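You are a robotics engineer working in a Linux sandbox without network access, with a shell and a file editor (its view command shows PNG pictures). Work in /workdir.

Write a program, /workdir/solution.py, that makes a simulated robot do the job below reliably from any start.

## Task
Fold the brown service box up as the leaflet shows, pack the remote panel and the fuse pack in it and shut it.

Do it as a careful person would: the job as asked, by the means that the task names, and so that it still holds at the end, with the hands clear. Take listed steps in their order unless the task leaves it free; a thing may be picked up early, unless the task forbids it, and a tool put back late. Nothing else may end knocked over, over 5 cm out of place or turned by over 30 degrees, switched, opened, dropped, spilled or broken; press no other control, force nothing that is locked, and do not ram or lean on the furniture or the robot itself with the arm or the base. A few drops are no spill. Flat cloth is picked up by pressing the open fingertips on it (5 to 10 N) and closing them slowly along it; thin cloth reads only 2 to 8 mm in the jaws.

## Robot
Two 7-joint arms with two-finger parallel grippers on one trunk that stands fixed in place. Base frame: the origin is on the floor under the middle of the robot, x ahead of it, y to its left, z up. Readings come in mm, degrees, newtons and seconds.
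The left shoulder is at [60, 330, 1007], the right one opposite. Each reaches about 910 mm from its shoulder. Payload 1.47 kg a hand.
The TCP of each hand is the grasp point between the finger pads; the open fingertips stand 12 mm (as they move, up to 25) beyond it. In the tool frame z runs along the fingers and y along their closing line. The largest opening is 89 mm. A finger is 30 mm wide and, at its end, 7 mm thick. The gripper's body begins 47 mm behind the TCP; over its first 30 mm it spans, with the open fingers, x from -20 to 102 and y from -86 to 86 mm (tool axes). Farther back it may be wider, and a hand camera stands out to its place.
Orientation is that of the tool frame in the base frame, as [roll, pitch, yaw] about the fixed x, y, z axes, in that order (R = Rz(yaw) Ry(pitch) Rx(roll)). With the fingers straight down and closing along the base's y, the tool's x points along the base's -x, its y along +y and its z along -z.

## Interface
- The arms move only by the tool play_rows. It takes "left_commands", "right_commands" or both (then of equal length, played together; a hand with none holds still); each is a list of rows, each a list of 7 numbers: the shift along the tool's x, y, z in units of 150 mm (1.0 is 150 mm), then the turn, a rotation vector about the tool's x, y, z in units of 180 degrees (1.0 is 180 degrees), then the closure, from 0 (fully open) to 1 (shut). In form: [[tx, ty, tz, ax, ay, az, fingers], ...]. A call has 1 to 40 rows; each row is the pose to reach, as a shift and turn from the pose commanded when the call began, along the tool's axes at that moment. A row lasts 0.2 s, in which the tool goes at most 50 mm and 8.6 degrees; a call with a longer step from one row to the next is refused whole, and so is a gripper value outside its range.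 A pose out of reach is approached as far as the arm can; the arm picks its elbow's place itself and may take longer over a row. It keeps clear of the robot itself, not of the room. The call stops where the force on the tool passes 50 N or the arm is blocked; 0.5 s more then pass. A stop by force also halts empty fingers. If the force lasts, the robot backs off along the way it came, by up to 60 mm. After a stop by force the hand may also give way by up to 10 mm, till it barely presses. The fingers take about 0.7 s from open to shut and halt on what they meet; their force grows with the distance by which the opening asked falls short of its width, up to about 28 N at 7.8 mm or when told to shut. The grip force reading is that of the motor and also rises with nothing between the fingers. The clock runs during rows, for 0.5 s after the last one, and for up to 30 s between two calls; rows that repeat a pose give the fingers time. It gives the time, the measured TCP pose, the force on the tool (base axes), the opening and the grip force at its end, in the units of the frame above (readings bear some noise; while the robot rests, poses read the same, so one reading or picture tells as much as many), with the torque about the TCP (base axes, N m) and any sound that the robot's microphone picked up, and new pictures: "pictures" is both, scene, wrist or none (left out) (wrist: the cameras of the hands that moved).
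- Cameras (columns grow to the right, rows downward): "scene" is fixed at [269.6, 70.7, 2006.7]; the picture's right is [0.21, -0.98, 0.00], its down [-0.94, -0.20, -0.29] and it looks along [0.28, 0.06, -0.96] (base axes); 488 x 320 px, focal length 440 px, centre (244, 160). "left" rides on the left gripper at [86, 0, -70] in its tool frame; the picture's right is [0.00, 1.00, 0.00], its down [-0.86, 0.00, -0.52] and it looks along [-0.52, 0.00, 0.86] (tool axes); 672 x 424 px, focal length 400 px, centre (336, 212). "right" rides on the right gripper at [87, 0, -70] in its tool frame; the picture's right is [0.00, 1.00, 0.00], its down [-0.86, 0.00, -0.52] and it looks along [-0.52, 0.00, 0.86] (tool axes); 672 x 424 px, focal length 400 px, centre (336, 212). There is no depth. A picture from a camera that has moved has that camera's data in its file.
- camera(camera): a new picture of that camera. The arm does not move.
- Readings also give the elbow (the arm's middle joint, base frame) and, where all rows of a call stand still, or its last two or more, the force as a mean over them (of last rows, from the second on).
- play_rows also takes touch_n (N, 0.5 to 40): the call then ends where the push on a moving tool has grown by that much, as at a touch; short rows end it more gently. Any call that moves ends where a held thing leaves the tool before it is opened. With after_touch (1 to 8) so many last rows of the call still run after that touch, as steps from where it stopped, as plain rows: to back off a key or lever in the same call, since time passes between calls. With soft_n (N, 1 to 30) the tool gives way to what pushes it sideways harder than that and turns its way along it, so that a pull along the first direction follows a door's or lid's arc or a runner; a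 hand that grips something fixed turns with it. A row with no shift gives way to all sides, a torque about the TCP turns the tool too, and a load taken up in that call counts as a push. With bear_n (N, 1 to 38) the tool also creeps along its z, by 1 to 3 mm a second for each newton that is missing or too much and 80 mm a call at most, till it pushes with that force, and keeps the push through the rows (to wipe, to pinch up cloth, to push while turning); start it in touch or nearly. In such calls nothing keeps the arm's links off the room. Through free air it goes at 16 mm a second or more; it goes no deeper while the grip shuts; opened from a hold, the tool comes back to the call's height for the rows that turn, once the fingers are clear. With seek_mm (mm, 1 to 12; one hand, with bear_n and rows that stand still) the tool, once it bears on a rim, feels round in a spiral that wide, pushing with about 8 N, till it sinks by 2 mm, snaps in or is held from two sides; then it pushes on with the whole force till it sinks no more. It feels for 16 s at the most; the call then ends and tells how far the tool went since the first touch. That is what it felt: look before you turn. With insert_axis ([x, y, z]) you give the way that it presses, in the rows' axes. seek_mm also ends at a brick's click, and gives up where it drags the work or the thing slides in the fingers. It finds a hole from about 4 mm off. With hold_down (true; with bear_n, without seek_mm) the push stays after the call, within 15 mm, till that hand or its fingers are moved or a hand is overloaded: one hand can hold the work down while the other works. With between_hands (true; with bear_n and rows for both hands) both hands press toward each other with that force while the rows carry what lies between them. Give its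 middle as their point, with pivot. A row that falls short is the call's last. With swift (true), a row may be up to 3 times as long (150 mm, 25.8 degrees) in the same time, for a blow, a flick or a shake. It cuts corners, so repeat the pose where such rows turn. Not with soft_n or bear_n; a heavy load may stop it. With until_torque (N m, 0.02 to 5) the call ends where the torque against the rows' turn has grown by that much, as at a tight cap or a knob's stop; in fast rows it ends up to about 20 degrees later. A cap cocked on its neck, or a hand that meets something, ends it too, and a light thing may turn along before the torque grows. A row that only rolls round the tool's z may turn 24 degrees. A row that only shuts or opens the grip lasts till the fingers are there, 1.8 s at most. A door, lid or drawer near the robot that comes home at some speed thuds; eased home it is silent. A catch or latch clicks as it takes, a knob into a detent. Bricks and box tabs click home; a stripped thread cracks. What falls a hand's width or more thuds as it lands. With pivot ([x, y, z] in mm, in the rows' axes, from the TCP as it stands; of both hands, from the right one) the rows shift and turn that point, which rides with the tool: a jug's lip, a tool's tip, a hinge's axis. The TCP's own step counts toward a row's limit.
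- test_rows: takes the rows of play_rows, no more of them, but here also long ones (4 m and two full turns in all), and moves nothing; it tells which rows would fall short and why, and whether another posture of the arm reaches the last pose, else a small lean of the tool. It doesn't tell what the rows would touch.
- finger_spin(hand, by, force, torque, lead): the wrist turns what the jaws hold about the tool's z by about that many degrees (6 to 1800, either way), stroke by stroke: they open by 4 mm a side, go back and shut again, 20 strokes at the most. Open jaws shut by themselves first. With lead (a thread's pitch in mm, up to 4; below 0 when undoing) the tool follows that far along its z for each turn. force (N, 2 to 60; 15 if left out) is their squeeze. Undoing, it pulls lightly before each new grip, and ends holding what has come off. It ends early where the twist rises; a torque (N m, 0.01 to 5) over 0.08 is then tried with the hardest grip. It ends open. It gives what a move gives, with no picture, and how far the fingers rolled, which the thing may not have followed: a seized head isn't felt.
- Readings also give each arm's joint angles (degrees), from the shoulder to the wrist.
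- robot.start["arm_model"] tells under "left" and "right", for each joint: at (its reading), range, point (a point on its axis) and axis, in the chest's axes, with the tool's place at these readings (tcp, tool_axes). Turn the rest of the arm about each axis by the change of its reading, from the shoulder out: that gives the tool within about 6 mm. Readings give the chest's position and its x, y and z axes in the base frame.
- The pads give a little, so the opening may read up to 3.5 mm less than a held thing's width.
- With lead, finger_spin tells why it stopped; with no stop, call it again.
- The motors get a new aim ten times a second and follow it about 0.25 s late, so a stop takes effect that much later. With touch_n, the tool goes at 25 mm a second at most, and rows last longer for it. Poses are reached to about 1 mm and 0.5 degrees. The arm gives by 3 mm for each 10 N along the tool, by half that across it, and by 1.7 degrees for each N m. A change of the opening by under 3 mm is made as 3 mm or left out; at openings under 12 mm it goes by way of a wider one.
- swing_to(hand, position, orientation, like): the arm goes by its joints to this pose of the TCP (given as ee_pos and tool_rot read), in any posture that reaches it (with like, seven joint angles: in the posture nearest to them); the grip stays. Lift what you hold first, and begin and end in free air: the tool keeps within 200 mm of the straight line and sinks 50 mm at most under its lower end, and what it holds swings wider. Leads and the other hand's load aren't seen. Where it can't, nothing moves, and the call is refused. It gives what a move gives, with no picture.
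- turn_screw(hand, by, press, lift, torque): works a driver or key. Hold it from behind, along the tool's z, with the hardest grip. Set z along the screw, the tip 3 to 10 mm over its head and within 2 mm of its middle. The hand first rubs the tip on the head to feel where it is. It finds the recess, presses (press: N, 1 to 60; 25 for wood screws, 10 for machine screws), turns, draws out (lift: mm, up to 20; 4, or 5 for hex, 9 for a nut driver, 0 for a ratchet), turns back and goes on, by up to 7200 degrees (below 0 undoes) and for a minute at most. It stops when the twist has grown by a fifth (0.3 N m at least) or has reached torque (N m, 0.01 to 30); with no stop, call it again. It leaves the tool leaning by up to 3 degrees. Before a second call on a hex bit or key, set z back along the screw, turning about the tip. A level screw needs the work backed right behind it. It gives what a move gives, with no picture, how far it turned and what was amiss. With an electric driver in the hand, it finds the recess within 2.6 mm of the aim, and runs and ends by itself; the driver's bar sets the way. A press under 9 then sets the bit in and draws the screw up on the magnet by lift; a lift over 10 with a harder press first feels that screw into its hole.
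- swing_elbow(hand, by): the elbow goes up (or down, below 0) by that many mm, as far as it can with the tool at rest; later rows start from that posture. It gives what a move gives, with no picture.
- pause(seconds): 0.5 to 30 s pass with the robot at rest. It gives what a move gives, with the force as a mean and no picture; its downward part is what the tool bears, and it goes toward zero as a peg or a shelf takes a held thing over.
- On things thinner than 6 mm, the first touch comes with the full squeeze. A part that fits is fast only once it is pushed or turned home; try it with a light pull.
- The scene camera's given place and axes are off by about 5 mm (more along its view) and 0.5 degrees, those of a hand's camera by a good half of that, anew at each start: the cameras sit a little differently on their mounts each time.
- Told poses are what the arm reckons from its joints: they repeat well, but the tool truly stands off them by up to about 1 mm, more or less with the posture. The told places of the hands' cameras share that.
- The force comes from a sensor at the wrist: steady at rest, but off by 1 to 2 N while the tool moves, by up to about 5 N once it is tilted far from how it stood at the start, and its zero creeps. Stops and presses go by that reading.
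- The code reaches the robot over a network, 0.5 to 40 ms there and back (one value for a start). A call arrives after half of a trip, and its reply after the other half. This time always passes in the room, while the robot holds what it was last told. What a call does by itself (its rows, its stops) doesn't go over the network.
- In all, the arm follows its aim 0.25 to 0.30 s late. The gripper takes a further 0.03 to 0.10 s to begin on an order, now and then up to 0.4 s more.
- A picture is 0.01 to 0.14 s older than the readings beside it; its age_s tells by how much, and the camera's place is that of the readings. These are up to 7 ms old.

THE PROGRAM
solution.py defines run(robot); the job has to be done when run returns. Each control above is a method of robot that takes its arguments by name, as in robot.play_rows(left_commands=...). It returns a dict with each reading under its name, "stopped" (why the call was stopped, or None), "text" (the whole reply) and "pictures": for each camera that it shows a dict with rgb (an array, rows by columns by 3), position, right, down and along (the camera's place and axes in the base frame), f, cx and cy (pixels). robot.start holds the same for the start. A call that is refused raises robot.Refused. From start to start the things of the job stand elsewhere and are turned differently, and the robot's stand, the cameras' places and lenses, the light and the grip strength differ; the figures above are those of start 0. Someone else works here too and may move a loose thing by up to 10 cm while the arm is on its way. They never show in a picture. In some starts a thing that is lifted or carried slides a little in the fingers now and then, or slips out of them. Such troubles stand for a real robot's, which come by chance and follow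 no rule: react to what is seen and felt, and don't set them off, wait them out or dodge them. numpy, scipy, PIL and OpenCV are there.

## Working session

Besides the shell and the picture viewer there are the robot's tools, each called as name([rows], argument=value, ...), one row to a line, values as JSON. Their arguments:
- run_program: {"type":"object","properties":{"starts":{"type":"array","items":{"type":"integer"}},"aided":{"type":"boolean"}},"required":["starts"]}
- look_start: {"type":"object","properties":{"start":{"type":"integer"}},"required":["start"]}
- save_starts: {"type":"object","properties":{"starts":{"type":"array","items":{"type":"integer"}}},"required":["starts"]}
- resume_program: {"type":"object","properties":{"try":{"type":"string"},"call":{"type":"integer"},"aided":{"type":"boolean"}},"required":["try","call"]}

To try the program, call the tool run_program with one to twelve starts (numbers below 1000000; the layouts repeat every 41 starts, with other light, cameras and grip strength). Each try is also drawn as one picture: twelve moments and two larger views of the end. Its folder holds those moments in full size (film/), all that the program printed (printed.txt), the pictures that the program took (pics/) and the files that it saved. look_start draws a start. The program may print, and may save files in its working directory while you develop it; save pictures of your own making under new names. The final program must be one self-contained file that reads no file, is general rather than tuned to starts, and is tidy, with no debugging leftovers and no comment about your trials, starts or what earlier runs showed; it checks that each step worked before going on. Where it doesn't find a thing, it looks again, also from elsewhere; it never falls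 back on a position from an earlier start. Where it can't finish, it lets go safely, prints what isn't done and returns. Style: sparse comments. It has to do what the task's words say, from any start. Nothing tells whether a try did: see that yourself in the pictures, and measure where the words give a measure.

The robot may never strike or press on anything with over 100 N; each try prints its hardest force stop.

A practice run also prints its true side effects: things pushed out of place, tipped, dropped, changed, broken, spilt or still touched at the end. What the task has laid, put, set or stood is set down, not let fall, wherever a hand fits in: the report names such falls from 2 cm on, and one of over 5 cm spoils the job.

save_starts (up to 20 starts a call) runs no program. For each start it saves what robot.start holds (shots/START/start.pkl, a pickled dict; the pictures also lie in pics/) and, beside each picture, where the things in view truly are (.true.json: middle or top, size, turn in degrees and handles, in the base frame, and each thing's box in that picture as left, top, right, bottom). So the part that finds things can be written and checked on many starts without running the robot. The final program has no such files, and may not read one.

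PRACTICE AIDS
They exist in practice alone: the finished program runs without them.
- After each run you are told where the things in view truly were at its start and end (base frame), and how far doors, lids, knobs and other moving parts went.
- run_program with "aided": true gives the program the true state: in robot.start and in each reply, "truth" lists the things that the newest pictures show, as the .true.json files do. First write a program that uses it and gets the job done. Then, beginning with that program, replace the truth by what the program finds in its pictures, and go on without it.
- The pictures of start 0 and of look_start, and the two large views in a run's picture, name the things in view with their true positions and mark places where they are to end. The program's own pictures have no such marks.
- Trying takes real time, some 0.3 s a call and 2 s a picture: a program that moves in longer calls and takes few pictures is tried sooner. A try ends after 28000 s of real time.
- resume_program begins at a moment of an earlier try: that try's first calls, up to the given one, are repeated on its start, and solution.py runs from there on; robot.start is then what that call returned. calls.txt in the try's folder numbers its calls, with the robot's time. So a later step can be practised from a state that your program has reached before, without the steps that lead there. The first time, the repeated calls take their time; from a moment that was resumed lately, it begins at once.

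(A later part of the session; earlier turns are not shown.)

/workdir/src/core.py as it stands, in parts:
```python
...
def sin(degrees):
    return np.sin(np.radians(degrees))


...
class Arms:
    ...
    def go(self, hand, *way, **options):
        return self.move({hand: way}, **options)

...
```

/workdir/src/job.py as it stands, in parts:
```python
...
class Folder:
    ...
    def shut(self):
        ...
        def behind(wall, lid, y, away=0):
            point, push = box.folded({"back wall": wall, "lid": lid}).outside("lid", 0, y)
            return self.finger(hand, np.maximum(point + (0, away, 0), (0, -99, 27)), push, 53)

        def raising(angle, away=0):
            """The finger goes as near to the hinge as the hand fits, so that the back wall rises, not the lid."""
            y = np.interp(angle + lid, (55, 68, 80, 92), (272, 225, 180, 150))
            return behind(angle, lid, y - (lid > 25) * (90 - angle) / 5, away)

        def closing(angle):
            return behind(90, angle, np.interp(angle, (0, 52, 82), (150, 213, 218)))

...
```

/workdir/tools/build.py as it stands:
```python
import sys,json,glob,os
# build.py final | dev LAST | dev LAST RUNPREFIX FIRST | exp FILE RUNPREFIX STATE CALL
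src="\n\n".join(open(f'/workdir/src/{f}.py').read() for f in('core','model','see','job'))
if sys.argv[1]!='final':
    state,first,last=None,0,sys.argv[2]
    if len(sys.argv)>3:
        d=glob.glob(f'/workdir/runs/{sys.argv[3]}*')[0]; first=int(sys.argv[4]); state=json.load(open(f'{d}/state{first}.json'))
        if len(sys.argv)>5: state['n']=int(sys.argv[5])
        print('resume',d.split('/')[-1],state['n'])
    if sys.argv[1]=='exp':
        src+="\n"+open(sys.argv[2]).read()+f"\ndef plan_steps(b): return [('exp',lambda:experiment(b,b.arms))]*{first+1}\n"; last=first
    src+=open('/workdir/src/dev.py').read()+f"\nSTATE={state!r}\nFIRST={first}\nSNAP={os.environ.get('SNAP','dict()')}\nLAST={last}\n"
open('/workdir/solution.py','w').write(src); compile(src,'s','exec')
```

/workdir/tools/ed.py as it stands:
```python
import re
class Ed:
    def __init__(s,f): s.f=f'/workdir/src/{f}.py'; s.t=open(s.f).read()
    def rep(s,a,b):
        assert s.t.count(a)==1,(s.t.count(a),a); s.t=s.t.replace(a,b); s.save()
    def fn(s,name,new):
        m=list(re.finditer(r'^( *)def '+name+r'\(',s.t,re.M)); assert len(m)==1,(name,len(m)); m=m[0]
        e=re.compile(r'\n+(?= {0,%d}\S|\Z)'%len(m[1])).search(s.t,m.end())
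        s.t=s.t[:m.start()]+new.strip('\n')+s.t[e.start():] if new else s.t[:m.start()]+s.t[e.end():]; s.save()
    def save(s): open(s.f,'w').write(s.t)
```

run_program(starts=[41,47,76,75,60,95,77,62], aided=true)

```text
start 41: the program ran to its end; ended at 746 s after 299 calls; force stops 0; side effects: none; picture: runs/060_start41/film.png
truly, at the start (base frame, mm): brown service box middle [672.0, 291.0, 741.0], turned -3.0 degrees; remote panel middle [628.0, -204.0, 751.0], turned -92.0 degrees; brown service box inside top [672.0, 293.0, 743.0], turned -3.0 degrees; fuse pack middle [709.0, -59.0, 752.0], turned 168.0 degrees; brown service box left side middle [566.0, 296.0, 741.0], turned to -0.0 degrees (shut 90.0, open 0.0); brown service box left front ear middle [561.0, 189.0, 741.0], turned to -0.0 degrees (shut 90.0, open 0.0); brown service box left back ear middle [572.0, 402.0, 741.0], turned to 0.0 degrees (shut 90.0, open 0.0); brown service box front wall middle [667.0, 185.0, 741.0], turned to -0.0 degrees (shut 90.0, open 0.0); brown service box wall top middle [666.0, 157.0, 741.0], turned to -0.0 degrees (shut 90.0, open 0.0); brown service box back wall middle [678.0, 397.0, 741.0], turned to -0.0 degrees (shut 90.0, open 0.0); brown service box inner wall middle [664.0, 129.0, 741.0], turned to 0.0 degrees (shut 90.0, open 0.0); brown service box left lid wing middle [587.0, 506.0, 741.0], turned to 0.0 degrees (shut 90.0, open 0.0); brown service box lid middle [683.0, 498.0, 741.0], turned to 0.0 degrees (shut 90.0, open 0.0); brown service box right side middle [778.0, 286.0, 741.0], turned to -0.0 degrees (shut 90.0, open 0.0); brown service box right front ear middle [773.0, 178.0, 741.0], turned to -0.0 degrees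 (shut 90.0, open 0.0)
truly, at the end (base frame, mm): brown service box middle [570.0, -36.0, 741.0], turned -6.0 degrees; remote panel middle [601.0, -40.0, 754.0], turned -6.0 degrees; brown service box inside top [570.0, -35.0, 743.0], turned -6.0 degrees; fuse pack middle [533.0, -34.0, 755.0], turned 174.0 degrees; brown service box lid flap middle [588.0, 138.0, 928.0], turned to 63.2 degrees (shut 90.0, open 0.0); brown service box left lid wing middle [506.0, 108.0, 855.0], turned to 85.9 degrees (shut 90.0, open 0.0); brown service box lid middle [585.0, 115.0, 843.0], turned to 19.1 degrees (shut 90.0, open 0.0); brown service box wall top middle [562.0, -114.0, 791.0], turned to 81.4 degrees (shut 90.0, open 0.0); brown service box right lid wing middle [664.0, 92.0, 855.0], turned to 79.2 degrees (shut 90.0, open 0.0); brown service box front wall middle [562.0, -118.0, 766.0], turned to 89.5 degrees (shut 90.0, open 0.0); brown service box inner wall middle [562.0, -111.0, 767.0], turned to 97.6 degrees (shut 90.0, open 0.0); brown service box left back ear middle [524.0, 48.0, 766.0], turned to 88.7 degrees (shut 90.0, open 0.0); brown service box left side middle [489.0, -28.0, 766.0], turned to 89.3 degrees (shut 90.0, open 0.0); brown service box back wall middle [580.0, 63.0, 759.0], turned to 43.6 degrees (shut 90.0, open 0.0); brown service box right back ear middle [632.0, 36.0, 766.0], turned to 89.9 degrees (shut 90.0, open 0.0); brown service box right side middle [651.0, -45.0, 766.0], turned to 88.9 degrees (shut 90.0, open 0.0)
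truly, parts that move: brown service box left side turns from 90 (shut) to 0 (open) degrees: -0 at the start, -2.5 to 135.9 on the way, 89.3 at the end; brown service box left front ear turns from 90 (shut) to 0 (open) degrees: -0 at the start, -2.6 to 162.5 on the way, 89.6 at the end; brown service box left back ear turns from 90 (shut) to 0 (open) degrees: 0 at the start, -2.6 to 161.1 on the way, 88.7 at the end; brown service box front wall turns from 90 (shut) to 0 (open) degrees: -0 at the start, -0 to 90.5 on the way, 89.5 at the end; brown service box wall top turns from 90 (shut) to 0 (open) degrees: -0 at the start, -0 to 97.8 on the way, 81.4 at the end; brown service box back wall turns from 90 (shut) to 0 (open) degrees: -0 at the start, -0.1 to 90.8 on the way, 43.6 at the end; brown service box inner wall turns from 90 (shut) to 0 (open) degrees: 0 at the start, 0 to 109.1 on the way, 97.6 at the end; brown service box left lid wing turns from 90 (shut) to 0 (open) degrees: 0 at the start, 0 to 167 on the way, 85.9 at the end
FAILED shut the lid the lid catches on something

start 47: the program ran to its end; ended at 807 s after 314 calls; force stops 0; side effects: none; picture: runs/060_start47/film.png
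truly, at the start (base frame, mm): brown service box middle [619.0, 156.0, 741.0], turned -154.0 degrees; remote panel middle [671.0, -224.0, 751.0], turned 124.0 degrees; brown service box inside top [620.0, 154.0, 743.0], turned -154.0 degrees; fuse pack middle [558.0, -133.0, 752.0], turned -80.0 degrees; brown service box right front ear middle [477.0, 206.0, 741.0], turned to -0.0 degrees (shut 90.0, open 0.0); brown service box wall top middle [561.0, 277.0, 741.0], turned to -0.0 degrees (shut 90.0, open 0.0); brown service box inner wall middle [549.0, 301.0, 741.0], turned to 0.0 degrees (shut 90.0, open 0.0); brown service box front wall middle [573.0, 251.0, 741.0], turned to -0.0 degrees (shut 90.0, open 0.0); brown service box right side middle [524.0, 109.0, 741.0], turned to 0.0 degrees (shut 90.0, open 0.0); brown service box left front ear middle [668.0, 299.0, 741.0], turned to -0.0 degrees (shut 90.0, open 0.0); brown service box left side middle [715.0, 202.0, 741.0], turned to -0.0 degrees (shut 90.0, open 0.0); brown service box right back ear middle [570.0, 14.0, 741.0], turned to 0.0 degrees (shut 90.0, open 0.0); brown service box back wall middle [666.0, 60.0, 741.0], turned to -0.0 degrees (shut 90.0, open 0.0); brown service box left back ear middle [761.0, 107.0, 741.0], turned to 0.0 degrees (shut 90.0, open 0.0); brown service box right lid wing middle [625.0, -75.0, 741.0], turned to 0.0 degrees (shut 90.0, open 0.0); brown service box lid middle [710.0, -31.0, 741.0], turned to 0.0 degrees (shut 90.0, open 0.0)
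truly, at the end (base frame, mm): brown service box inside top [591.0, 129.0, 743.0], turned -175.0 degrees; brown service box wall top middle [584.0, 209.0, 791.0], turned to 82.7 degrees (shut 90.0, open 0.0); brown service box front wall middle [584.0, 213.0, 766.0], turned to 89.5 degrees (shut 90.0, open 0.0); brown service box inner wall middle [584.0, 205.0, 767.0], turned to 96.4 degrees (shut 90.0, open 0.0); brown service box lid flap middle [585.0, 202.0, 764.0], turned to 88.1 degrees (shut 90.0, open 0.0); brown service box right side middle [509.0, 124.0, 766.0], turned to 89.4 degrees (shut 90.0, open 0.0); brown service box right lid wing middle [513.0, 122.0, 768.0], turned to 87.9 degrees (shut 90.0, open 0.0); brown service box lid middle [591.0, 126.0, 787.0], turned to 92.2 degrees (shut 90.0, open 0.0); brown service box back wall middle [597.0, 50.0, 766.0], turned to 90.3 degrees (shut 90.0, open 0.0); brown service box left side middle [672.0, 138.0, 766.0], turned to 89.8 degrees (shut 90.0, open 0.0)
truly, parts that move: brown service box right front ear turns from 90 (shut) to 0 (open) degrees: -0 at the start, -3 to 163.1 on the way, 89.6 at the end; brown service box wall top turns from 90 (shut) to 0 (open) degrees: -0 at the start, -0.1 to 97.9 on the way, 82.7 at the end; brown service box inner wall turns from 90 (shut) to 0 (open) degrees: 0 at the start, -0.1 to 103.2 on the way, 96.4 at the end; brown service box front wall turns from 90 (shut) to 0 (open) degrees: -0 at the start, -0 to 90.5 on the way, 89.5 at the end; brown service box right side turns from 90 (shut) to 0 (open) degrees: 0 at the start, -2.7 to 136.1 on the way, 89.4 at the end; brown service box left front ear turns from 90 (shut) to 0 (open) degrees: -0 at the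 start, -0 to 161.8 on the way, 89.6 at the end; brown service box left side turns from 90 (shut) to 0 (open) degrees: -0 at the start, -0.1 to 132.1 on the way, 89.8 at the end; brown service box right back ear turns from 90 (shut) to 0 (open) degrees: 0 at the start, -3 to 160.5 on the way, 89.8 at the end

start 76: the program ran to its end; ended at 720 s after 275 calls; force stops 0; side effects: none; picture: runs/060_start76/film.png
truly, at the start (base frame, mm): brown service box middle [626.0, 433.0, 741.0], turned -1.0 degrees; remote panel middle [701.0, 93.0, 751.0], turned 150.0 degrees; brown service box inside top [626.0, 435.0, 743.0], turned -1.0 degrees; fuse pack middle [569.0, -14.0, 752.0], turned -133.0 degrees; brown service box left side middle [520.0, 435.0, 741.0], turned to -0.0 degrees (shut 90.0, open 0.0); brown service box left front ear middle [518.0, 328.0, 741.0], turned to -0.0 degrees (shut 90.0, open 0.0); brown service box left back ear middle [522.0, 541.0, 741.0], turned to 0.0 degrees (shut 90.0, open 0.0); brown service box front wall middle [624.0, 327.0, 741.0], turned to -0.0 degrees (shut 90.0, open 0.0); brown service box back wall middle [628.0, 540.0, 741.0], turned to -0.0 degrees (shut 90.0, open 0.0); brown service box wall top middle [624.0, 299.0, 741.0], turned to -0.0 degrees (shut 90.0, open 0.0); brown service box left lid wing middle [533.0, 645.0, 741.0], turned to 0.0 degrees (shut 90.0, open 0.0); brown service box inner wall middle [623.0, 272.0, 741.0], turned to 0.0 degrees (shut 90.0, open 0.0); brown service box lid middle [629.0, 641.0, 741.0], turned to 0.0 degrees (shut 90.0, open 0.0); brown service box right side middle [732.0, 432.0, 741.0], turned to -0.0 degrees (shut 90.0, open 0.0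); brown service box right front ear middle [730.0, 324.0, 741.0], turned to -0.0 degrees (shut 90.0, open 0.0); brown service box right back ear middle [734.0, 537.0, 741.0], turned to 0.0 degrees (shut 90.0, open 0.0)
truly, at the end (base frame, mm): brown service box wall top middle [598.0, -134.0, 791.0], turned to 82.9 degrees (shut 90.0, open 0.0); brown service box front wall middle [598.0, -137.0, 766.0], turned to 89.5 degrees (shut 90.0, open 0.0); brown service box inner wall middle [598.0, -130.0, 767.0], turned to 96.2 degrees (shut 90.0, open 0.0); brown service box lid flap middle [598.0, -126.0, 764.0], turned to 86.7 degrees (shut 90.0, open 0.0); brown service box left side middle [517.0, -55.0, 766.0], turned to 89.8 degrees (shut 90.0, open 0.0); brown service box left lid wing middle [521.0, -51.0, 768.0], turned to 87.9 degrees (shut 90.0, open 0.0); brown service box back wall middle [599.0, 27.0, 766.0], turned to 89.1 degrees (shut 90.0, open 0.0); brown service box lid middle [598.0, -50.0, 787.0], turned to 93.4 degrees (shut 90.0, open 0.0); brown service box right side middle [680.0, -56.0, 766.0], turned to 89.6 degrees (shut 90.0, open 0.0)
truly, parts that move: brown service box left side turns from 90 (shut) to 0 (open) degrees: -0 at the start, -4.3 to 136.6 on the way, 89.8 at the end; brown service box left front ear turns from 90 (shut) to 0 (open) degrees: -0 at the start, -3.8 to 159.9 on the way, 89.6 at the end; brown service box left back ear turns from 90 (shut) to 0 (open) degrees: 0 at the start, -3.7 to 160.9 on the way, 89.5 at the end; brown service box front wall turns from 90 (shut) to 0 (open) degrees: -0 at the start, -0 to 90.3 on the way, 89.5 at the end; brown service box back wall turns from 90 (shut) to 0 (open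) degrees: -0 at the start, -0.6 to 90.5 on the way, 89.1 at the end; brown service box wall top turns from 90 (shut) to 0 (open) degrees: -0 at the start, -0 to 97.4 on the way, 82.9 at the end; brown service box left lid wing turns from 90 (shut) to 0 (open) degrees: 0 at the start, 0 to 166.2 on the way, 87.9 at the end; brown service box inner wall turns from 90 (shut) to 0 (open) degrees: 0 at the start, 0 to 107.5 on the way, 96.2 at the end

start 75: the program ran to its end; ended at 725 s after 284 calls; force stops 0; side effects: none; picture: runs/060_start75/film.png
truly, at the start (base frame, mm): brown service box middle [606.0, 359.0, 741.0], turned 1.0 degrees; remote panel middle [745.0, 83.0, 751.0], turned -38.0 degrees; brown service box inside top [606.0, 360.0, 743.0], turned 1.0 degrees; fuse pack middle [618.0, 53.0, 752.0], turned -25.0 degrees; brown service box left side middle [500.0, 357.0, 741.0], turned to -0.0 degrees (shut 90.0, open 0.0); brown service box left back ear middle [498.0, 462.0, 741.0], turned to 0.0 degrees (shut 90.0, open 0.0); brown service box back wall middle [604.0, 465.0, 741.0], turned to -0.0 degrees (shut 90.0, open 0.0); brown service box left front ear middle [502.0, 249.0, 741.0], turned to -0.0 degrees (shut 90.0, open 0.0); brown service box left lid wing middle [506.0, 567.0, 741.0], turned to 0.0 degrees (shut 90.0, open 0.0); brown service box front wall middle [608.0, 252.0, 741.0], turned to -0.0 degrees (shut 90.0, open 0.0); brown service box lid middle [602.0, 566.0, 741.0], turned to 0.0 degrees (shut 90.0, open 0.0); brown service box wall top middle [609.0, 225.0, 741.0], turned to -0.0 degrees (shut 90.0, open 0.0); brown service box right side middle [712.0, 361.0, 741.0], turned to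 -0.0 degrees (shut 90.0, open 0.0); brown service box right back ear middle [710.0, 466.0, 741.0], turned to 0.0 degrees (shut 90.0, open 0.0); brown service box inner wall middle [609.0, 197.0, 741.0], turned to 0.0 degrees (shut 90.0, open 0.0); brown service box right lid wing middle [698.0, 571.0, 741.0], turned to 0.0 degrees (shut 90.0, open 0.0)
truly, at the end (base frame, mm): brown service box wall top middle [531.0, -102.0, 791.0], turned to 81.6 degrees (shut 90.0, open 0.0); brown service box front wall middle [531.0, -106.0, 766.0], turned to 89.5 degrees (shut 90.0, open 0.0); brown service box inner wall middle [531.0, -99.0, 767.0], turned to 97.5 degrees (shut 90.0, open 0.0); brown service box lid flap middle [531.0, -95.0, 764.0], turned to 88.2 degrees (shut 90.0, open 0.0); brown service box left lid wing middle [454.0, -21.0, 768.0], turned to 87.9 degrees (shut 90.0, open 0.0); brown service box left side middle [450.0, -23.0, 766.0], turned to 89.5 degrees (shut 90.0, open 0.0); brown service box lid middle [531.0, -19.0, 787.0], turned to 92.1 degrees (shut 90.0, open 0.0); brown service box back wall middle [532.0, 58.0, 766.0], turned to 90.4 degrees (shut 90.0, open 0.0); brown service box right lid wing middle [609.0, -22.0, 768.0], turned to 87.9 degrees (shut 90.0, open 0.0); brown service box right side middle [613.0, -25.0, 766.0], turned to 89.8 degrees (shut 90.0, open 0.0)
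truly, parts that move: brown service box left side turns from 90 (shut) to 0 (open) degrees: -0 at the start, -2.9 to 135.3 on the way, 89.5 at the end; brown service box left back ear turns from 90 (shut) to 0 (open) degrees: 0 at the start, -1.5 to 159.1 on the way, 92.3 at the end; brown service box back wall turns from 90 (shut) to 0 (open) degrees: -0 at the start, -0.2 to 90.8 on the way, 90.4 at the end; brown service box left front ear turns from 90 (shut) to 0 (open) degrees: -0 at the start, -1.5 to 162.8 on the way, 89.6 at the end; brown service box left lid wing turns from 90 (shut) to 0 (open) degrees: 0 at the start, 0 to 166.7 on the way, 87.9 at the end; brown service box front wall turns from 90 (shut) to 0 (open) degrees: -0 at the start, -0 to 90.5 on the way, 89.5 at the end; brown service box lid turns from 90 (shut) to 0 (open) degrees: 0 at the start, -2.7 to 92.1 on the way, 92.1 at the end; brown service box wall top turns from 90 (shut) to 0 (open) degrees: -0 at the start, -0 to 97.7 on the way, 81.6 at the end

start 60: the program ran to its end; ended at 692 s after 272 calls; force stops 0; side effects: none; picture: runs/060_start60/film.png
truly, at the start (base frame, mm): brown service box middle [619.0, 86.0, 741.0], turned 6.0 degrees; remote panel middle [634.0, -179.0, 751.0], turned -125.0 degrees; brown service box inside top [619.0, 88.0, 743.0], turned 6.0 degrees; fuse pack middle [756.0, -224.0, 752.0], turned 104.0 degrees; brown service box left back ear middle [503.0, 181.0, 741.0], turned to 0.0 degrees (shut 90.0, open 0.0); brown service box left lid wing middle [502.0, 286.0, 741.0], turned to 0.0 degrees (shut 90.0, open 0.0); brown service box left side middle [514.0, 75.0, 741.0], turned to -0.0 degrees (shut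 90.0, open 0.0); brown service box back wall middle [608.0, 192.0, 741.0], turned to -0.0 degrees (shut 90.0, open 0.0); brown service box lid middle [598.0, 292.0, 741.0], turned to 0.0 degrees (shut 90.0, open 0.0); brown service box left front ear middle [525.0, -32.0, 741.0], turned to -0.0 degrees (shut 90.0, open 0.0); brown service box inner wall middle [636.0, -75.0, 741.0], turned to 0.0 degrees (shut 90.0, open 0.0); brown service box lid flap middle [588.0, 388.0, 741.0], turned to 0.0 degrees (shut 90.0, open 0.0); brown service box wall top middle [633.0, -47.0, 741.0], turned to -0.0 degrees (shut 90.0, open 0.0); brown service box right back ear middle [714.0, 202.0, 741.0], turned to 0.0 degrees (shut 90.0, open 0.0); brown service box right lid wing middle [693.0, 305.0, 741.0], turned to 0.0 degrees (shut 90.0, open 0.0); brown service box front wall middle [630.0, -20.0, 741.0], turned to -0.0 degrees (shut 90.0, open 0.0)
truly, at the end (base frame, mm): brown service box inside top [596.0, -46.0, 743.0], turned 2.0 degrees; brown service box wall top middle [599.0, -127.0, 791.0], turned to 81.1 degrees (shut 90.0, open 0.0); brown service box front wall middle [599.0, -130.0, 766.0], turned to 89.5 degrees (shut 90.0, open 0.0); brown service box inner wall middle [599.0, -123.0, 767.0], turned to 97.9 degrees (shut 90.0, open 0.0); brown service box lid flap middle [599.0, -119.0, 764.0], turned to 87.7 degrees (shut 90.0, open 0.0); brown service box left side middle [515.0, -51.0, 766.0], turned to 90.2 degrees (shut 90.0, open 0.0); brown service box left lid wing middle [519.0, -48.0, 768.0], turned to 87.9 degrees (shut 90.0, open 0.0); brown service box lid middle [596.0, -43.0, 787.0], turned to 92.5 degrees (shut 90.0, open 0.0); brown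 service box back wall middle [594.0, 33.0, 766.0], turned to 90.0 degrees (shut 90.0, open 0.0); brown service box right side middle [678.0, -45.0, 766.0], turned to 89.5 degrees (shut 90.0, open 0.0)
truly, parts that move: brown service box left back ear turns from 90 (shut) to 0 (open) degrees: 0 at the start, -2.2 to 159 on the way, 89.6 at the end; brown service box left lid wing turns from 90 (shut) to 0 (open) degrees: 0 at the start, 0 to 165.6 on the way, 87.9 at the end; brown service box left side turns from 90 (shut) to 0 (open) degrees: -0 at the start, -2.3 to 135.7 on the way, 90.2 at the end; brown service box back wall turns from 90 (shut) to 0 (open) degrees: -0 at the start, -0.4 to 90.5 on the way, 90 at the end; brown service box lid turns from 90 (shut) to 0 (open) degrees: 0 at the start, -2.7 to 92.5 on the way, 92.5 at the end; brown service box left front ear turns from 90 (shut) to 0 (open) degrees: -0 at the start, -2.2 to 162.4 on the way, 89.6 at the end; brown service box inner wall turns from 90 (shut) to 0 (open) degrees: 0 at the start, 0 to 107.7 on the way, 97.9 at the end; brown service box lid flap turns from 90 (shut) to 0 (open) degrees: 0 at the start, 0 to 124.2 on the way, 87.7 at the end

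start 95: the program ran to its end; ended at 702 s after 275 calls; force stops 0; side effects: none; picture: runs/060_start95/film.png
truly, at the start (base frame, mm): brown service box middle [578.0, 218.0, 741.0], turned 157.0 degrees; remote panel middle [819.0, -68.0, 751.0], turned -108.0 degrees; brown service box inside top [578.0, 216.0, 743.0], turned 157.0 degrees; fuse pack middle [643.0, -58.0, 752.0], turned -35.0 degrees; brown service box right front ear middle [523.0, 358.0, 741.0], turned to -0.0 degrees (shut 90.0, open 0.0); brown service box wall top middle [631.0, 342.0, 741.0], turned to -0.0 degrees (shut 90.0, open 0.0); brown service box inner wall middle [641.0, 367.0, 741.0], turned to 0.0 degrees (shut 90.0, open 0.0); brown service box front wall middle [620.0, 316.0, 741.0], turned to -0.0 degrees (shut 90.0, open 0.0); brown service box right side middle [480.0, 260.0, 741.0], turned to 0.0 degrees (shut 90.0, open 0.0); brown service box left front ear middle [718.0, 276.0, 741.0], turned to -0.0 degrees (shut 90.0, open 0.0); brown service box right back ear middle [439.0, 162.0, 741.0], turned to 0.0 degrees (shut 90.0, open 0.0); brown service box left side middle [676.0, 177.0, 741.0], turned to -0.0 degrees (shut 90.0, open 0.0); brown service box back wall middle [537.0, 120.0, 741.0], turned to -0.0 degrees (shut 90.0, open 0.0); box leaflet middle [899.0, 342.0, 873.0], turned -95.0 degrees; brown service box left back ear middle [634.0, 79.0, 741.0], turned to 0.0 degrees (shut 90.0, open 0.0); brown service box right lid wing middle [408.0, 62.0, 741.0], turned to 0.0 degrees (shut 90.0, open 0.0)
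truly, at the end (base frame, mm): brown service box wall top middle [526.0, 149.0, 791.0], turned to 80.9 degrees (shut 90.0, open 0.0); brown service box front wall middle [525.0, 152.0, 766.0], turned to 89.5 degrees (shut 90.0, open 0.0); brown service box inner wall middle [526.0, 145.0, 767.0], turned to 98.2 degrees (shut 90.0, open 0.0); brown service box right lid wing middle [458.0, 59.0, 768.0], turned to 87.9 degrees (shut 90.0, open 0.0); brown service box right side middle [454.0, 61.0, 766.0], turned to 89.5 degrees (shut 90.0, open 0.0); brown service box back wall middle [545.0, -10.0, 766.0], turned to 90.5 degrees (shut 90.0, open 0.0); brown service box lid middle [536.0, 66.0, 787.0], turned to 92.0 degrees (shut 90.0, open 0.0); brown service box left side middle [616.0, 80.0, 766.0], turned to 89.5 degrees (shut 90.0, open 0.0)
truly, parts that move: brown service box right front ear turns from 90 (shut) to 0 (open) degrees: -0 at the start, -3.3 to 163.5 on the way, 89.6 at the end; brown service box wall top turns from 90 (shut) to 0 (open) degrees: -0 at the start, -0 to 97 on the way, 80.9 at the end; brown service box inner wall turns from 90 (shut) to 0 (open) degrees: 0 at the start, 0 to 109.4 on the way, 98.2 at the end; brown service box front wall turns from 90 (shut) to 0 (open) degrees: -0 at the start, -0 to 90.5 on the way, 89.5 at the end; brown service box right side turns from 90 (shut) to 0 (open) degrees: 0 at the start, -2.2 to 136.4 on the way, 89.5 at the end; brown service box left front ear turns from 90 (shut) to 0 (open) degrees: -0 at the start, -0 to 159.5 on the way, 89.6 at the end; brown service box right back ear turns from 90 (shut) to 0 (open) degrees: 0 at the start, -3.3 to 160 on the way, 90.3 at the end; brown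 service box left side turns from 90 (shut) to 0 (open) degrees: -0 at the start, -0 to 130.1 on the way, 89.5 at the end

start 77: the program ran to its end; ended at 776 s after 302 calls; force stops 0; side effects: none; picture: runs/060_start77/film.png
truly, at the start (base frame, mm): brown service box middle [452.0, 127.0, 741.0], turned 177.0 degrees; remote panel middle [647.0, -295.0, 751.0], turned -159.0 degrees; brown service box inside top [452.0, 125.0, 743.0], turned 177.0 degrees; fuse pack middle [499.0, -296.0, 752.0], turned -73.0 degrees; brown service box lid flap middle [437.0, -176.0, 741.0], turned to 0.0 degrees (shut 90.0, open 0.0); brown service box front wall middle [457.0, 233.0, 741.0], turned to -0.0 degrees (shut 90.0, open 0.0); brown service box right side middle [346.0, 132.0, 741.0], turned to -0.0 degrees (shut 90.0, open 0.0); brown service box wall top middle [459.0, 261.0, 741.0], turned to -0.0 degrees (shut 90.0, open 0.0); brown service box right front ear middle [351.0, 240.0, 741.0], turned to -0.0 degrees (shut 90.0, open 0.0); brown service box inner wall middle [460.0, 289.0, 741.0], turned to 0.0 degrees (shut 90.0, open 0.0); brown service box left side middle [558.0, 122.0, 741.0], turned to -0.0 degrees (shut 90.0, open 0.0); brown service box left lid wing middle [537.0, -88.0, 741.0], turned to 0.0 degrees (shut 90.0, open 0.0); brown service box back wall middle [447.0, 21.0, 741.0], turned to -0.0 degrees (shut 90.0, open 0.0); brown service box left front ear middle [563.0, 229.0, 741.0], turned to -0.0 degrees (shut 90.0, open 0.0); brown service box lid middle [442.0, -80.0, 741.0], turned to 0.0 degrees (shut 90.0, open 0.0); brown service box right back ear middle [341.0, 27.0, 741.0], turned to 0.0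 degrees (shut 90.0, open 0.0)
truly, at the end (base frame, mm): brown service box wall top middle [484.0, 14.0, 791.0], turned to 80.6 degrees (shut 90.0, open 0.0); box leaflet middle [804.0, 130.0, 873.0], turned -102.0 degrees; brown service box front wall middle [484.0, 17.0, 766.0], turned to 89.5 degrees (shut 90.0, open 0.0); brown service box inner wall middle [484.0, 10.0, 767.0], turned to 98.5 degrees (shut 90.0, open 0.0); brown service box lid flap middle [483.0, 6.0, 764.0], turned to 87.1 degrees (shut 90.0, open 0.0); brown service box left side middle [559.0, -70.0, 766.0], turned to 89.5 degrees (shut 90.0, open 0.0); brown service box left lid wing middle [555.0, -73.0, 769.0], turned to 89.6 degrees (shut 90.0, open 0.0); brown service box back wall middle [472.0, -146.0, 766.0], turned to 89.2 degrees (shut 90.0, open 0.0); brown service box lid middle [477.0, -70.0, 787.0], turned to 93.0 degrees (shut 90.0, open 0.0); brown service box right side middle [396.0, -58.0, 766.0], turned to 89.6 degrees (shut 90.0, open 0.0)
truly, parts that move: brown service box lid flap turns from 90 (shut) to 0 (open) degrees: 0 at the start, 0 to 125.2 on the way, 87.1 at the end; brown service box front wall turns from 90 (shut) to 0 (open) degrees: -0 at the start, -0 to 90.5 on the way, 89.5 at the end; brown service box right side turns from 90 (shut) to 0 (open) degrees: -0 at the start, -5.8 to 134.8 on the way, 89.6 at the end; brown service box wall top turns from 90 (shut) to 0 (open) degrees: -0 at the start, -0 to 97.9 on the way, 80.6 at the end; brown service box right front ear turns from 90 (shut) to 0 (open) degrees: -0 at the start, -1.2 to 160.1 on the way, 89.6 at the end; brown service box inner wall turns from 90 (shut) to 0 (open) degrees: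 0 at the start, 0 to 104.1 on the way, 98.5 at the end; brown service box left side turns from 90 (shut) to 0 (open) degrees: -0 at the start, -0.7 to 129 on the way, 89.5 at the end; brown service box left lid wing turns from 90 (shut) to 0 (open) degrees: 0 at the start, 0 to 171.1 on the way, 89.6 at the end

start 62: the program ran to its end; ended at 768 s after 299 calls; force stops 0; side effects: none; picture: runs/060_start62/film.png
truly, at the start (base frame, mm): brown service box middle [488.0, 266.0, 741.0], turned -171.0 degrees; remote panel middle [476.0, -121.0, 751.0], turned -157.0 degrees; brown service box inside top [488.0, 265.0, 743.0], turned -171.0 degrees; fuse pack middle [707.0, -130.0, 752.0], turned -147.0 degrees; brown service box right back ear middle [399.0, 146.0, 741.0], turned to 0.0 degrees (shut 90.0, open 0.0); brown service box right side middle [383.0, 250.0, 741.0], turned to 0.0 degrees (shut 90.0, open 0.0); brown service box back wall middle [504.0, 161.0, 741.0], turned to -0.0 degrees (shut 90.0, open 0.0); brown service box right lid wing middle [425.0, 44.0, 741.0], turned to 0.0 degrees (shut 90.0, open 0.0); brown service box right front ear middle [367.0, 356.0, 741.0], turned to -0.0 degrees (shut 90.0, open 0.0); brown service box lid middle [520.0, 61.0, 741.0], turned to 0.0 degrees (shut 90.0, open 0.0); brown service box front wall middle [472.0, 371.0, 741.0], turned to -0.0 degrees (shut 90.0, open 0.0); brown service box left back ear middle [609.0, 178.0, 741.0], turned to 0.0 degrees (shut 90.0, open 0.0); brown service box left side middle [593.0, 283.0, 741.0], turned to 0.0 degrees (shut 90.0, open 0.0); brown service box wall top middle [467.0, 399.0, 741.0], turned to -0.0 degrees (shut 90.0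, open 0.0); brown service box inner wall middle [463.0, 426.0, 741.0], turned to 0.0 degrees (shut 90.0, open 0.0); brown service box left lid wing middle [615.0, 73.0, 741.0], turned to 0.0 degrees (shut 90.0, open 0.0)
truly, at the end (base frame, mm): brown service box wall top middle [483.0, 11.0, 791.0], turned to 80.1 degrees (shut 90.0, open 0.0); brown service box front wall middle [484.0, 15.0, 766.0], turned to 89.5 degrees (shut 90.0, open 0.0); brown service box inner wall middle [483.0, 8.0, 767.0], turned to 98.9 degrees (shut 90.0, open 0.0); brown service box lid flap middle [483.0, 4.0, 764.0], turned to 87.3 degrees (shut 90.0, open 0.0); brown service box left side middle [559.0, -73.0, 766.0], turned to 89.6 degrees (shut 90.0, open 0.0); brown service box left lid wing middle [555.0, -75.0, 768.0], turned to 87.9 degrees (shut 90.0, open 0.0); brown service box back wall middle [472.0, -148.0, 766.0], turned to 89.7 degrees (shut 90.0, open 0.0); brown service box lid middle [477.0, -72.0, 787.0], turned to 92.8 degrees (shut 90.0, open 0.0); box leaflet middle [854.0, 171.0, 873.0], turned -106.0 degrees; brown service box right side middle [396.0, -61.0, 766.0], turned to 89.6 degrees (shut 90.0, open 0.0)
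truly, parts that move: brown service box right back ear turns from 90 (shut) to 0 (open) degrees: 0 at the start, -1.4 to 160.2 on the way, 91 at the end; brown service box right side turns from 90 (shut) to 0 (open) degrees: 0 at the start, -1.9 to 134.8 on the way, 89.6 at the end; brown service box back wall turns from 90 (shut) to 0 (open) degrees: -0 at the start, -0.1 to 90.5 on the way, 89.7 at the end; brown service box right lid wing turns from 90 (shut) to 0 (open) degrees: 0 at the start, 0 to 164.3 on the way, 87.9 at the end; brown service box right front ear turns from 90 (shut) to 0 (open) degrees: -0 at the start, -1.3 to 159.2 on the way, 89.6 at the end; brown service box lid turns from 90 (shut) to 0 (open) degrees: 0 at the start, -2.7 to 92.8 on the way, 92.8 at the end; brown service box front wall turns from 90 (shut) to 0 (open) degrees: -0 at the start, -0 to 90.5 on the way, 89.5 at the end; brown service box left back ear turns from 90 (shut) to 0 (open) degrees: 0 at the start, 0 to 160.2 on the way, 89.6 at the end
```

```bash
cd /workdir; tools/sum 06
```

```text
060_start41 1:2set/2.0pick 3:4push 10:3nip 13:2looks,drag 15:2set/2.0pick 16:4looks | FAIL@16 <run_path>.Failed: the lid catches on something bw=42/44 lid=20/19 flap=70/63 Fw=75/79 Nw=80/86
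060_start47 1:2set/3.3pick 3:6push 10:4nip,LEFT THE TOOL 13:2looks,drag 15:2set/2.0pick 16:2looks | END bw=91/90 lid=85/92 flap=70/88 Fw=84/88 Nw=81/88
060_start60 1:2set/2.0pick 2:q0.45 3:3push 4:q0.64 10:3nip 13:2looks,drag 15:2set/2.0pick | END bw=89/90 lid=87/92 flap=70/88 Fw=86/88 Nw=81/88
060_start62 1:2set/2.0pick 2:q0.79 3:4push 6:2looks,drag 10:2looks,drag,3nip 13:2looks,drag 15:2set/2.0pick | END bw=89/90 lid=88/93 flap=69/87 Fw=81/88 Nw=89/88
060_start75 1:2set/2.0pick 3:3push 10:4nip,LEFT THE TOOL 13:2looks,drag 15:2set/2.0pick 16:2looks,drag | END bw=90/90 lid=87/92 flap=70/88 Fw=87/88 Nw=80/88
060_start76 1:2set/2.0pick 3:3push 4:q0.78 10:3nip,LEFT THE TOOL 13:2looks,drag 15:2set/2.0pick | END bw=89/89 lid=86/93 flap=70/87 Fw=83/88 Nw=80/88
060_start77 1:2set/2.0pick 3:2push 4:q0.74 6:2looks,drag 10:3nip,LEFT THE TOOL 13:2looks,drag 15:2set/3.0pick,LEFT THE TOOL | END bw=87/89 lid=89/93 flap=67/87 Fw=86/90 Nw=87/88
060_start95 1:2set/2.0pick 3:3push 4:q0.76 10:3nip,LEFT THE TOOL 13:2looks,drag 15:2set/2.0pick | END bw=90/90 lid=86/92 flap=72/88 Fw=85/88 Nw=80/88
```

```bash
cd /workdir && tools/lg 060_start41 12 16 | cut -c1-170 | grep -v " pick \| carry \| rest "; echo; tools/lg 060_start47 16 17 | cut -c1-170;  tools/lg 060_start47 12 13 | grep LOOK
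```

```text
== 12 fold the far wing in (call 175)
176 lay_lid r(6 189 21) g0 tilt=3 
177 lay_lid l(115 246 26) g50 
178 lay_lid l(91 246 26) g50 
179 lay_lid l(87 248 25) g52 F(5 1 -3) r(6 190 8) g0 F(-6 -4 16) lid=0 Fw=22 tilt=12 
180 lay_lid r(6 190 8) g0 F(-7 -4 22) 
181 turn_in l(25 245 31) g50 F(2 -0 4) Fw=166 
182 turn_in l(66 290 119) g50 Fw=86 
183 free_lid r(5 166 154) g0 bw=16 tilt=0 
  LOOK 185 True q=0.94 at 501.6 -29.7 -5.0 err -1.4 0.3 0.0  bw=16/16 lid=-2/-0 Fw=80/86
== 13 fold the near wing in (call 186)
187 take r(-83 6 61) g44 
188 take r(-83 6 20) g3 G17 
189 drag r(-19 4 20) g3 G18 
190 release r(-18 4 141) g36 
  LOOK 192 True q=0.94 at 563.9 -32.3 -1.7 err -1.1 0.7 0.3  bw=16/16 lid=-2/-1 Fw=79/86
194 lay_lid r(6 189 21) g0 tilt=8 
195 lay_lid l(-117 246 25) g50 
196 lay_lid l(-91 246 26) g50 
197 lay_lid l(-89 247 24) g51 F(-4 3 -4) r(8 191 9) g0 F(-1 -2 13) Nw=15 tilt=17 
198 lay_lid r(8 191 8) g0 F(-3 -3 21) 
199 turn_in l(-25 244 31) g50 F(-1 -1 4) Nw=167 
200 turn_in l(-68 291 119) g50 Nw=86 
201 free_lid r(2 166 152) g0 bw=18 tilt=0 
  LOOK 204 True q=0.95 at 563.1 -31.6 -3.0 err -0.9 0.4 -0.0  bw=18/18 lid=-1/-0 Fw=80/86 Nw=81/86
== 14 fold the flap in (call 205)
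206 lay_lid r(6 188 27) g0 tilt=6 
207 lay_lid l(0 347 14) g0 
208 lay_lid l(0 313 14) g0 
209 lay_lid l(1 307 13) g0 F(1 4 0) r(6 190 11) g0 F(-7 -5 18) lid=3 flap=48 tilt=17 
210 lay_lid r(6 190 8) g0 F(-7 -4 20) lid=0 flap=64 
211 flap l(1 266 28) g0 F(0 2 2) flap=125 
212 flap l(-0 303 99) g0 flap=63 
213 free_lid r(4 166 154) g0 tilt=0 
  LOOK 215 True q=0.93 at 563.2 -31.5 -3.2 err -0.8 0.5 -0.2  bw=17/18 lid=2/-0 flap=58/63 Fw=82/86 Nw=81/86
== 15 pack the remote panel and the fuse pack (call 216)
  LOOK 218 True q=0.94 at 563.1 -31.5 -3.3 err -0.9 0.5 -0.3  bw=17/18 lid=3/-0 flap=58/63 Fw=82/86 Nw=81/86
  LOOK 232 True q=0.99 at 562.7 -32.4 -3.3 err -1.3 -0.4 -0.3 edge 462/-2.0 
  LOOK 240 True q=0.94 at 563.4 -31.7 -3.2 err -0.6 0.3 -0.2  bw=17/18 lid=2/-0 flap=57/63 Fw=82/86 Nw=82/86
  LOOK 254 True q=0.99 at 562.2 -32.7 -3.3 err -1.8 -0.7 -0.3 edge 462/-1.9 
  LOOK 261 True q=0.91 at 562.3 -31.8 -3.3 err -0.7 0.2 -0.3  bw=17/19 lid=2/-0 flap=57/63 Fw=82/86 Nw=82/86
== 16 shut the lid (call 262)
265 shut l(1 274 25) g0 
266 ease l(0 25 116) g0 F(-0 3 1) Nbe=96 bw=91 lid=40 Fbe=97 TOUCH@17
267 withdraw l(0 65 256) g0 Nbe=89 lid=16 Fs=90 Fbe=90 
268 withdraw r(-2 -116 188) g0 
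  LOOK 271 True q=0.99 at 563.3 -32.4 -4.1 err -1.7 0.6 -0.1  bw=37/40 lid=19/16 flap=56/63 Fw=80/85 Nw=80/86
275 shut l(1 229 115) g0 
276 ease l(2 25 115) g0 F(-0 4 2) Nbe=97 bw=91 lid=40 Fbe=97 Fw=83 TOUCH@17
277 withdraw l(2 65 255) g0 Nbe=89 lid=18 
278 withdraw r(-3 -116 187) g0 
  LOOK 280 True q=0.99 at 564.6 -33.4 -4.4 err -1.4 -0.4 -0.4  bw=40/43 lid=20/18 flap=70/63 Fw=79/83 Nw=80/86
282 hold_at r(-1 -74 58) g0 Fbe=90 
284 shut l(0 259 125) g0 
285 ease l(2 23 117) g0 Nbe=98 bw=91 lid=40 Fbe=98 Fw=81 TOUCH@18
286 withdraw l(2 64 256) g0 Nbe=89 lid=18 
287 withdraw r(-3 -116 188) g0 
  LOOK 289 True q=0.99 at 566.9 -35.2 -5.4 err -1.1 -0.2 -0.4  bw=41/43 lid=20/18 flap=70/63 Fw=77/81 Nw=80/86
291 hold_at r(-0 -74 58) g0 Fbe=90 
293 shut l(-0 254 124) g0 
294 ease l(2 24 115) g0 F(-0 4 1) Nbe=98 bw=91 lid=41 Fbe=98 Fw=79 TOUCH@18
295 withdraw l(2 63 256) g0 Nbe=89 lid=19 
296 withdraw r(-3 -116 187) g0 
  LOOK 298 True q=1.00 at 568.7 -36.1 -6.0 err -1.3 -0.1 0.0  bw=42/44 lid=20/19 flap=70/63 Fw=75/79 Nw=80/86
Traceback (most recent call last):
  File "solution.py", line 1573, in run
    step()
    ~~~~^^
  File "solution.py", line 1060, in fold
    raise Failed(trouble or ", ".join(wrong))
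<run_path>.Failed: the lid catches on something


== 16 shut the lid (call 285)
288 shut r(0 274 17) g0 
289 ease r(2 57 101) g0 F(-0 -2 1) wt=83 Nbe=108 bw=91 Fbe=108 lid=25 tilt=7 TOUCH@16
290 withdraw l(-3 -116 186) g0 Nbe=90 Fbe=90 lid=15 tilt=0 
291 withdraw r(2 96 241) g0 bw=39 lid=7 
  LOOK 293 True q=0.98 at 589.0 132.6 4.5 err -1.0 1.6 -0.5  bw=37/39 lid=10/7 flap=58/65 Fw=83/87 Nw=81/84
297 shut r(-0 243 100) g0 
298 ease r(0 9 113) g0 bw=90 Nw=87 lid=52 
299 shut l(-1 -108 82) g0 
300 ease r(0 -8 91) g0 lid=71 
301 shut l(0 -100 63) g0 r(0 -14 78) g0 bw=89 lid=82 flap=94 
302 ease r(-0 -15 67) g0 lid=89 flap=91 
303 shut r(1 -18 59) g0 F(-0 0 3) bw=90 lid=92 flap=88 
304 shut r(0 -17 69) g0 
  LOOK 307 True q=0.95 at 589.5 131.5 4.8 err -0.5 0.5 -0.2  bw=90/90 lid=86/92 flap=70/88 Fw=84/88 Nw=81/88
== 17 take the hands away (call 308)
  LOOK 209 True q=0.94 at 526.1 110.5 2.9 err -0.9 1.5 -0.1  bw=12/14 lid=-1/-0 Fw=79/87
  LOOK 216 True q=0.94 at 591.6 113.7 1.9 err -1.4 1.7 -0.1  bw=12/14 lid=-2/-1 Fw=78/87
  LOOK 228 True q=0.88 at 590.9 112.6 3.5 err -1.1 1.6 0.5  bw=19/16 lid=-6/-0 Fw=83/87 Nw=80/84
```

```bash
cd /workdir/tools && python3 - <<'E'
from ed import Ed
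e=Ed('job')
e.rep('''        def closing(angle):
            return behind(90, angle, np.interp(angle, (0, 52, 82), (150, 213, 218)))

        def ease(*way):
            if self.arms.go(hand, *way, touch_n=18):
''','''        def closing(angle, wall=90):
            """The fingertips roll over from one corner to the other; sliding would drag the box out of shape."""
            return behind(wall, angle, 232 - 14 * np.tanh(7 * sin(wall + angle - 127)))

        def ease(*way, newtons=9):
            if self.arms.go(hand, *way, touch_n=newtons):
''')
e.rep('''            ease(*map(raising, np.linspace(wall, 90, 12)), *map(closing, np.linspace(lid + 5, max(lid + 5, 52), 5)))
''','''            ease(*map(raising, np.linspace(wall, 90, 12)), newtons=18)
            if lid < 25:
                self.arms.go(hand, *map(raising, (90, 70, 50, 40)), *[closing(lid, a) for a in (40, 60, 75)], speed=15)
            ease(*map(closing, np.linspace(lid + 5, max(lid + 5, 52), 9)))
''')
E
cd .. && python3 - <<'E'
import re
s=open('/workdir/src/job.py').read()
print(s[s.index('        def raising'):s.index('        def closing')])
E
```

```text
        def raising(angle, away=0):
            """The finger goes as near to the hinge as the hand fits, so that the back wall rises, not the lid."""
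            y = np.interp(angle + lid, (55, 68, 80, 92), (272, 225, 180, 150))
            return behind(angle, lid, y - (lid > 25) * (90 - angle) / 5, away)
```

```bash
cd /workdir/tools && python3 - <<'E'
from ed import Ed
e=Ed('job')
e.rep('''                self.arms.go(hand, *map(raising, (90, 70, 50, 40)), *[closing(lid, a) for a in (40, 60, 75)], speed=15)
''','''                self.arms.go(hand, *[raising(90)] * 6, *[raising(a - lid) for a in (88, 80, 68)],
                             *[closing(lid, a - lid) for a in (60, 70, 80)], speed=15)
''')
E
cd .. && python3 tools/build.py dev 16 060_start41 16
```

```text
resume 060_start41 262
```

resume_program(try="060_start41", call=262, aided=true)

```text
start 41: the program ran to its end; ended at 770 s after 45 calls; force stops 0; side effects: none; picture: runs/061_start41/film.png
truly, at the start (base frame, mm): brown service box middle [672.0, 291.0, 741.0], turned -3.0 degrees; remote panel middle [628.0, -204.0, 751.0], turned -92.0 degrees; brown service box inside top [672.0, 293.0, 743.0], turned -3.0 degrees; fuse pack middle [709.0, -59.0, 752.0], turned 168.0 degrees; brown service box left side middle [566.0, 296.0, 741.0], turned to -0.0 degrees (shut 90.0, open 0.0); brown service box left front ear middle [561.0, 189.0, 741.0], turned to -0.0 degrees (shut 90.0, open 0.0); brown service box left back ear middle [572.0, 402.0, 741.0], turned to 0.0 degrees (shut 90.0, open 0.0); brown service box front wall middle [667.0, 185.0, 741.0], turned to -0.0 degrees (shut 90.0, open 0.0); brown service box wall top middle [666.0, 157.0, 741.0], turned to -0.0 degrees (shut 90.0, open 0.0); brown service box back wall middle [678.0, 397.0, 741.0], turned to -0.0 degrees (shut 90.0, open 0.0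); brown service box inner wall middle [664.0, 129.0, 741.0], turned to 0.0 degrees (shut 90.0, open 0.0); brown service box left lid wing middle [587.0, 506.0, 741.0], turned to 0.0 degrees (shut 90.0, open 0.0); brown service box lid middle [683.0, 498.0, 741.0], turned to 0.0 degrees (shut 90.0, open 0.0); brown service box right side middle [778.0, 286.0, 741.0], turned to -0.0 degrees (shut 90.0, open 0.0); brown service box right front ear middle [773.0, 178.0, 741.0], turned to -0.0 degrees (shut 90.0, open 0.0)
truly, at the end (base frame, mm): brown service box middle [564.0, -32.0, 741.0], turned -3.0 degrees; remote panel middle [595.0, -33.0, 754.0], turned -3.0 degrees; brown service box inside top [564.0, -30.0, 743.0], turned -3.0 degrees; fuse pack middle [527.0, -30.0, 755.0], turned 177.0 degrees; brown service box lid flap middle [574.0, 148.0, 925.0], turned to 63.4 degrees (shut 90.0, open 0.0); brown service box left lid wing middle [494.0, 112.0, 854.0], turned to 85.9 degrees (shut 90.0, open 0.0); brown service box lid middle [573.0, 122.0, 842.0], turned to 18.2 degrees (shut 90.0, open 0.0); brown service box right lid wing middle [651.0, 103.0, 854.0], turned to 82.8 degrees (shut 90.0, open 0.0); brown service box wall top middle [559.0, -110.0, 791.0], turned to 81.1 degrees (shut 90.0, open 0.0); brown service box front wall middle [559.0, -114.0, 766.0], turned to 89.5 degrees (shut 90.0, open 0.0); brown service box inner wall middle [559.0, -107.0, 767.0], turned to 98.0 degrees (shut 90.0, open 0.0); brown service box left back ear middle [514.0, 50.0, 766.0], turned to 88.7 degrees (shut 90.0, open 0.0); brown service box left side middle [482.0, -27.0, 766.0], turned to 89.6 degrees (shut 90.0, open 0.0); brown service box back wall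 middle [569.0, 67.0, 758.0], turned to 42.9 degrees (shut 90.0, open 0.0); brown service box right back ear middle [622.0, 43.0, 766.0], turned to 89.9 degrees (shut 90.0, open 0.0); brown service box right side middle [645.0, -37.0, 766.0], turned to 89.9 degrees (shut 90.0, open 0.0)
truly, parts that move: brown service box left side turns from 90 (shut) to 0 (open) degrees: -0 at the start, -2.5 to 135.9 on the way, 89.6 at the end; brown service box left front ear turns from 90 (shut) to 0 (open) degrees: -0 at the start, -2.6 to 162.5 on the way, 89.6 at the end; brown service box left back ear turns from 90 (shut) to 0 (open) degrees: 0 at the start, -2.6 to 161.1 on the way, 88.7 at the end; brown service box front wall turns from 90 (shut) to 0 (open) degrees: -0 at the start, -0 to 90.5 on the way, 89.5 at the end; brown service box wall top turns from 90 (shut) to 0 (open) degrees: -0 at the start, -0 to 97.8 on the way, 81.1 at the end; brown service box back wall turns from 90 (shut) to 0 (open) degrees: -0 at the start, -0.1 to 90.6 on the way, 42.9 at the end; brown service box inner wall turns from 90 (shut) to 0 (open) degrees: 0 at the start, 0 to 109.1 on the way, 98 at the end; brown service box left lid wing turns from 90 (shut) to 0 (open) degrees: 0 at the start, 0 to 167 on the way, 85.9 at the end
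FAILED shut the lid the lid catches on something
```

```bash
cd /workdir && tools/lg 061 | cut -c1-220
```

```text
== 16 shut the lid (call 262)
263 hold_at r(-0 -74 59) g0 flap=63 Nw=86 Fw=86 wt=81 fw=90 iw=98 Nfe=90 Ffe=90 bw=19 Nbe=88 Fbe=89 Ns=90 Fs=91 
265 shut l(1 273 24) g0 
266 ease l(-0 90 59) g0 lid=5 bw=89 Nbe=90 
267 shut l(-0 121 152) g0 bw=76 
268 ease l(-0 15 128) g0 F(0 2 2) lid=40 bw=91 TOUCH@10
269 withdraw l(-0 55 268) g0 bw=40 
270 withdraw r(-3 -117 188) g0 lid=15 
  LOOK 273 True q=1.00 at 561.9 -31.8 -3.6 err -1.1 0.2 -0.6  bw=37/40 lid=19/15 flap=55/63 Fw=81/85 Nw=81/86
277 shut l(-1 228 117) g0 
278 ease l(-1 84 57) g0 lid=20 bw=90 
279 shut l(-1 134 146) g0 bw=61 
280 ease l(-0 15 128) g0 F(1 2 2) lid=40 bw=91 TOUCH@10
281 withdraw l(-0 55 268) g0 
282 withdraw r(-3 -116 187) g0 lid=17 
  LOOK 284 True q=0.99 at 562.0 -32.0 -3.5 err -1.0 0.0 -0.5  bw=39/42 lid=20/17 flap=54/63 Fw=80/85 Nw=80/86
288 shut l(-2 221 123) g0 
289 ease l(1 83 59) g0 lid=21 bw=90 
290 shut l(1 135 146) g0 bw=60 
291 ease l(1 15 128) g0 F(-0 3 2) Fw=84 lid=41 bw=91 TOUCH@11
292 withdraw l(1 54 268) g0 
293 withdraw r(-3 -116 187) g0 lid=18 
  LOOK 295 True q=1.00 at 562.2 -31.9 -3.5 err -0.8 0.1 -0.5  bw=40/42 lid=20/18 flap=63/63 Fw=79/84 Nw=80/86
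299 shut l(0 258 126) g0 
300 ease l(-1 83 58) g0 lid=22 bw=90 
301 shut l(-0 134 146) g0 lid=21 bw=60 
302 ease l(0 15 128) g0 F(1 3 2) lid=41 bw=91 TOUCH@11
303 withdraw l(0 54 267) g0 lid=18 
304 withdraw r(-2 -116 187) g0 
  LOOK 306 True q=1.00 at 562.2 -31.8 -3.4 err -1.8 0.2 -0.4  bw=41/43 lid=20/18 flap=70/63 Fw=78/83 Nw=80/86
Traceback (most recent call last):
  File "solution.py", line 1578, in run
    step()
    ~~~~^^
  File "solution.py", line 1060, in fold
    raise Failed(trouble or ", ".join(wrong))
<run_path>.Failed: the lid catches on something
```

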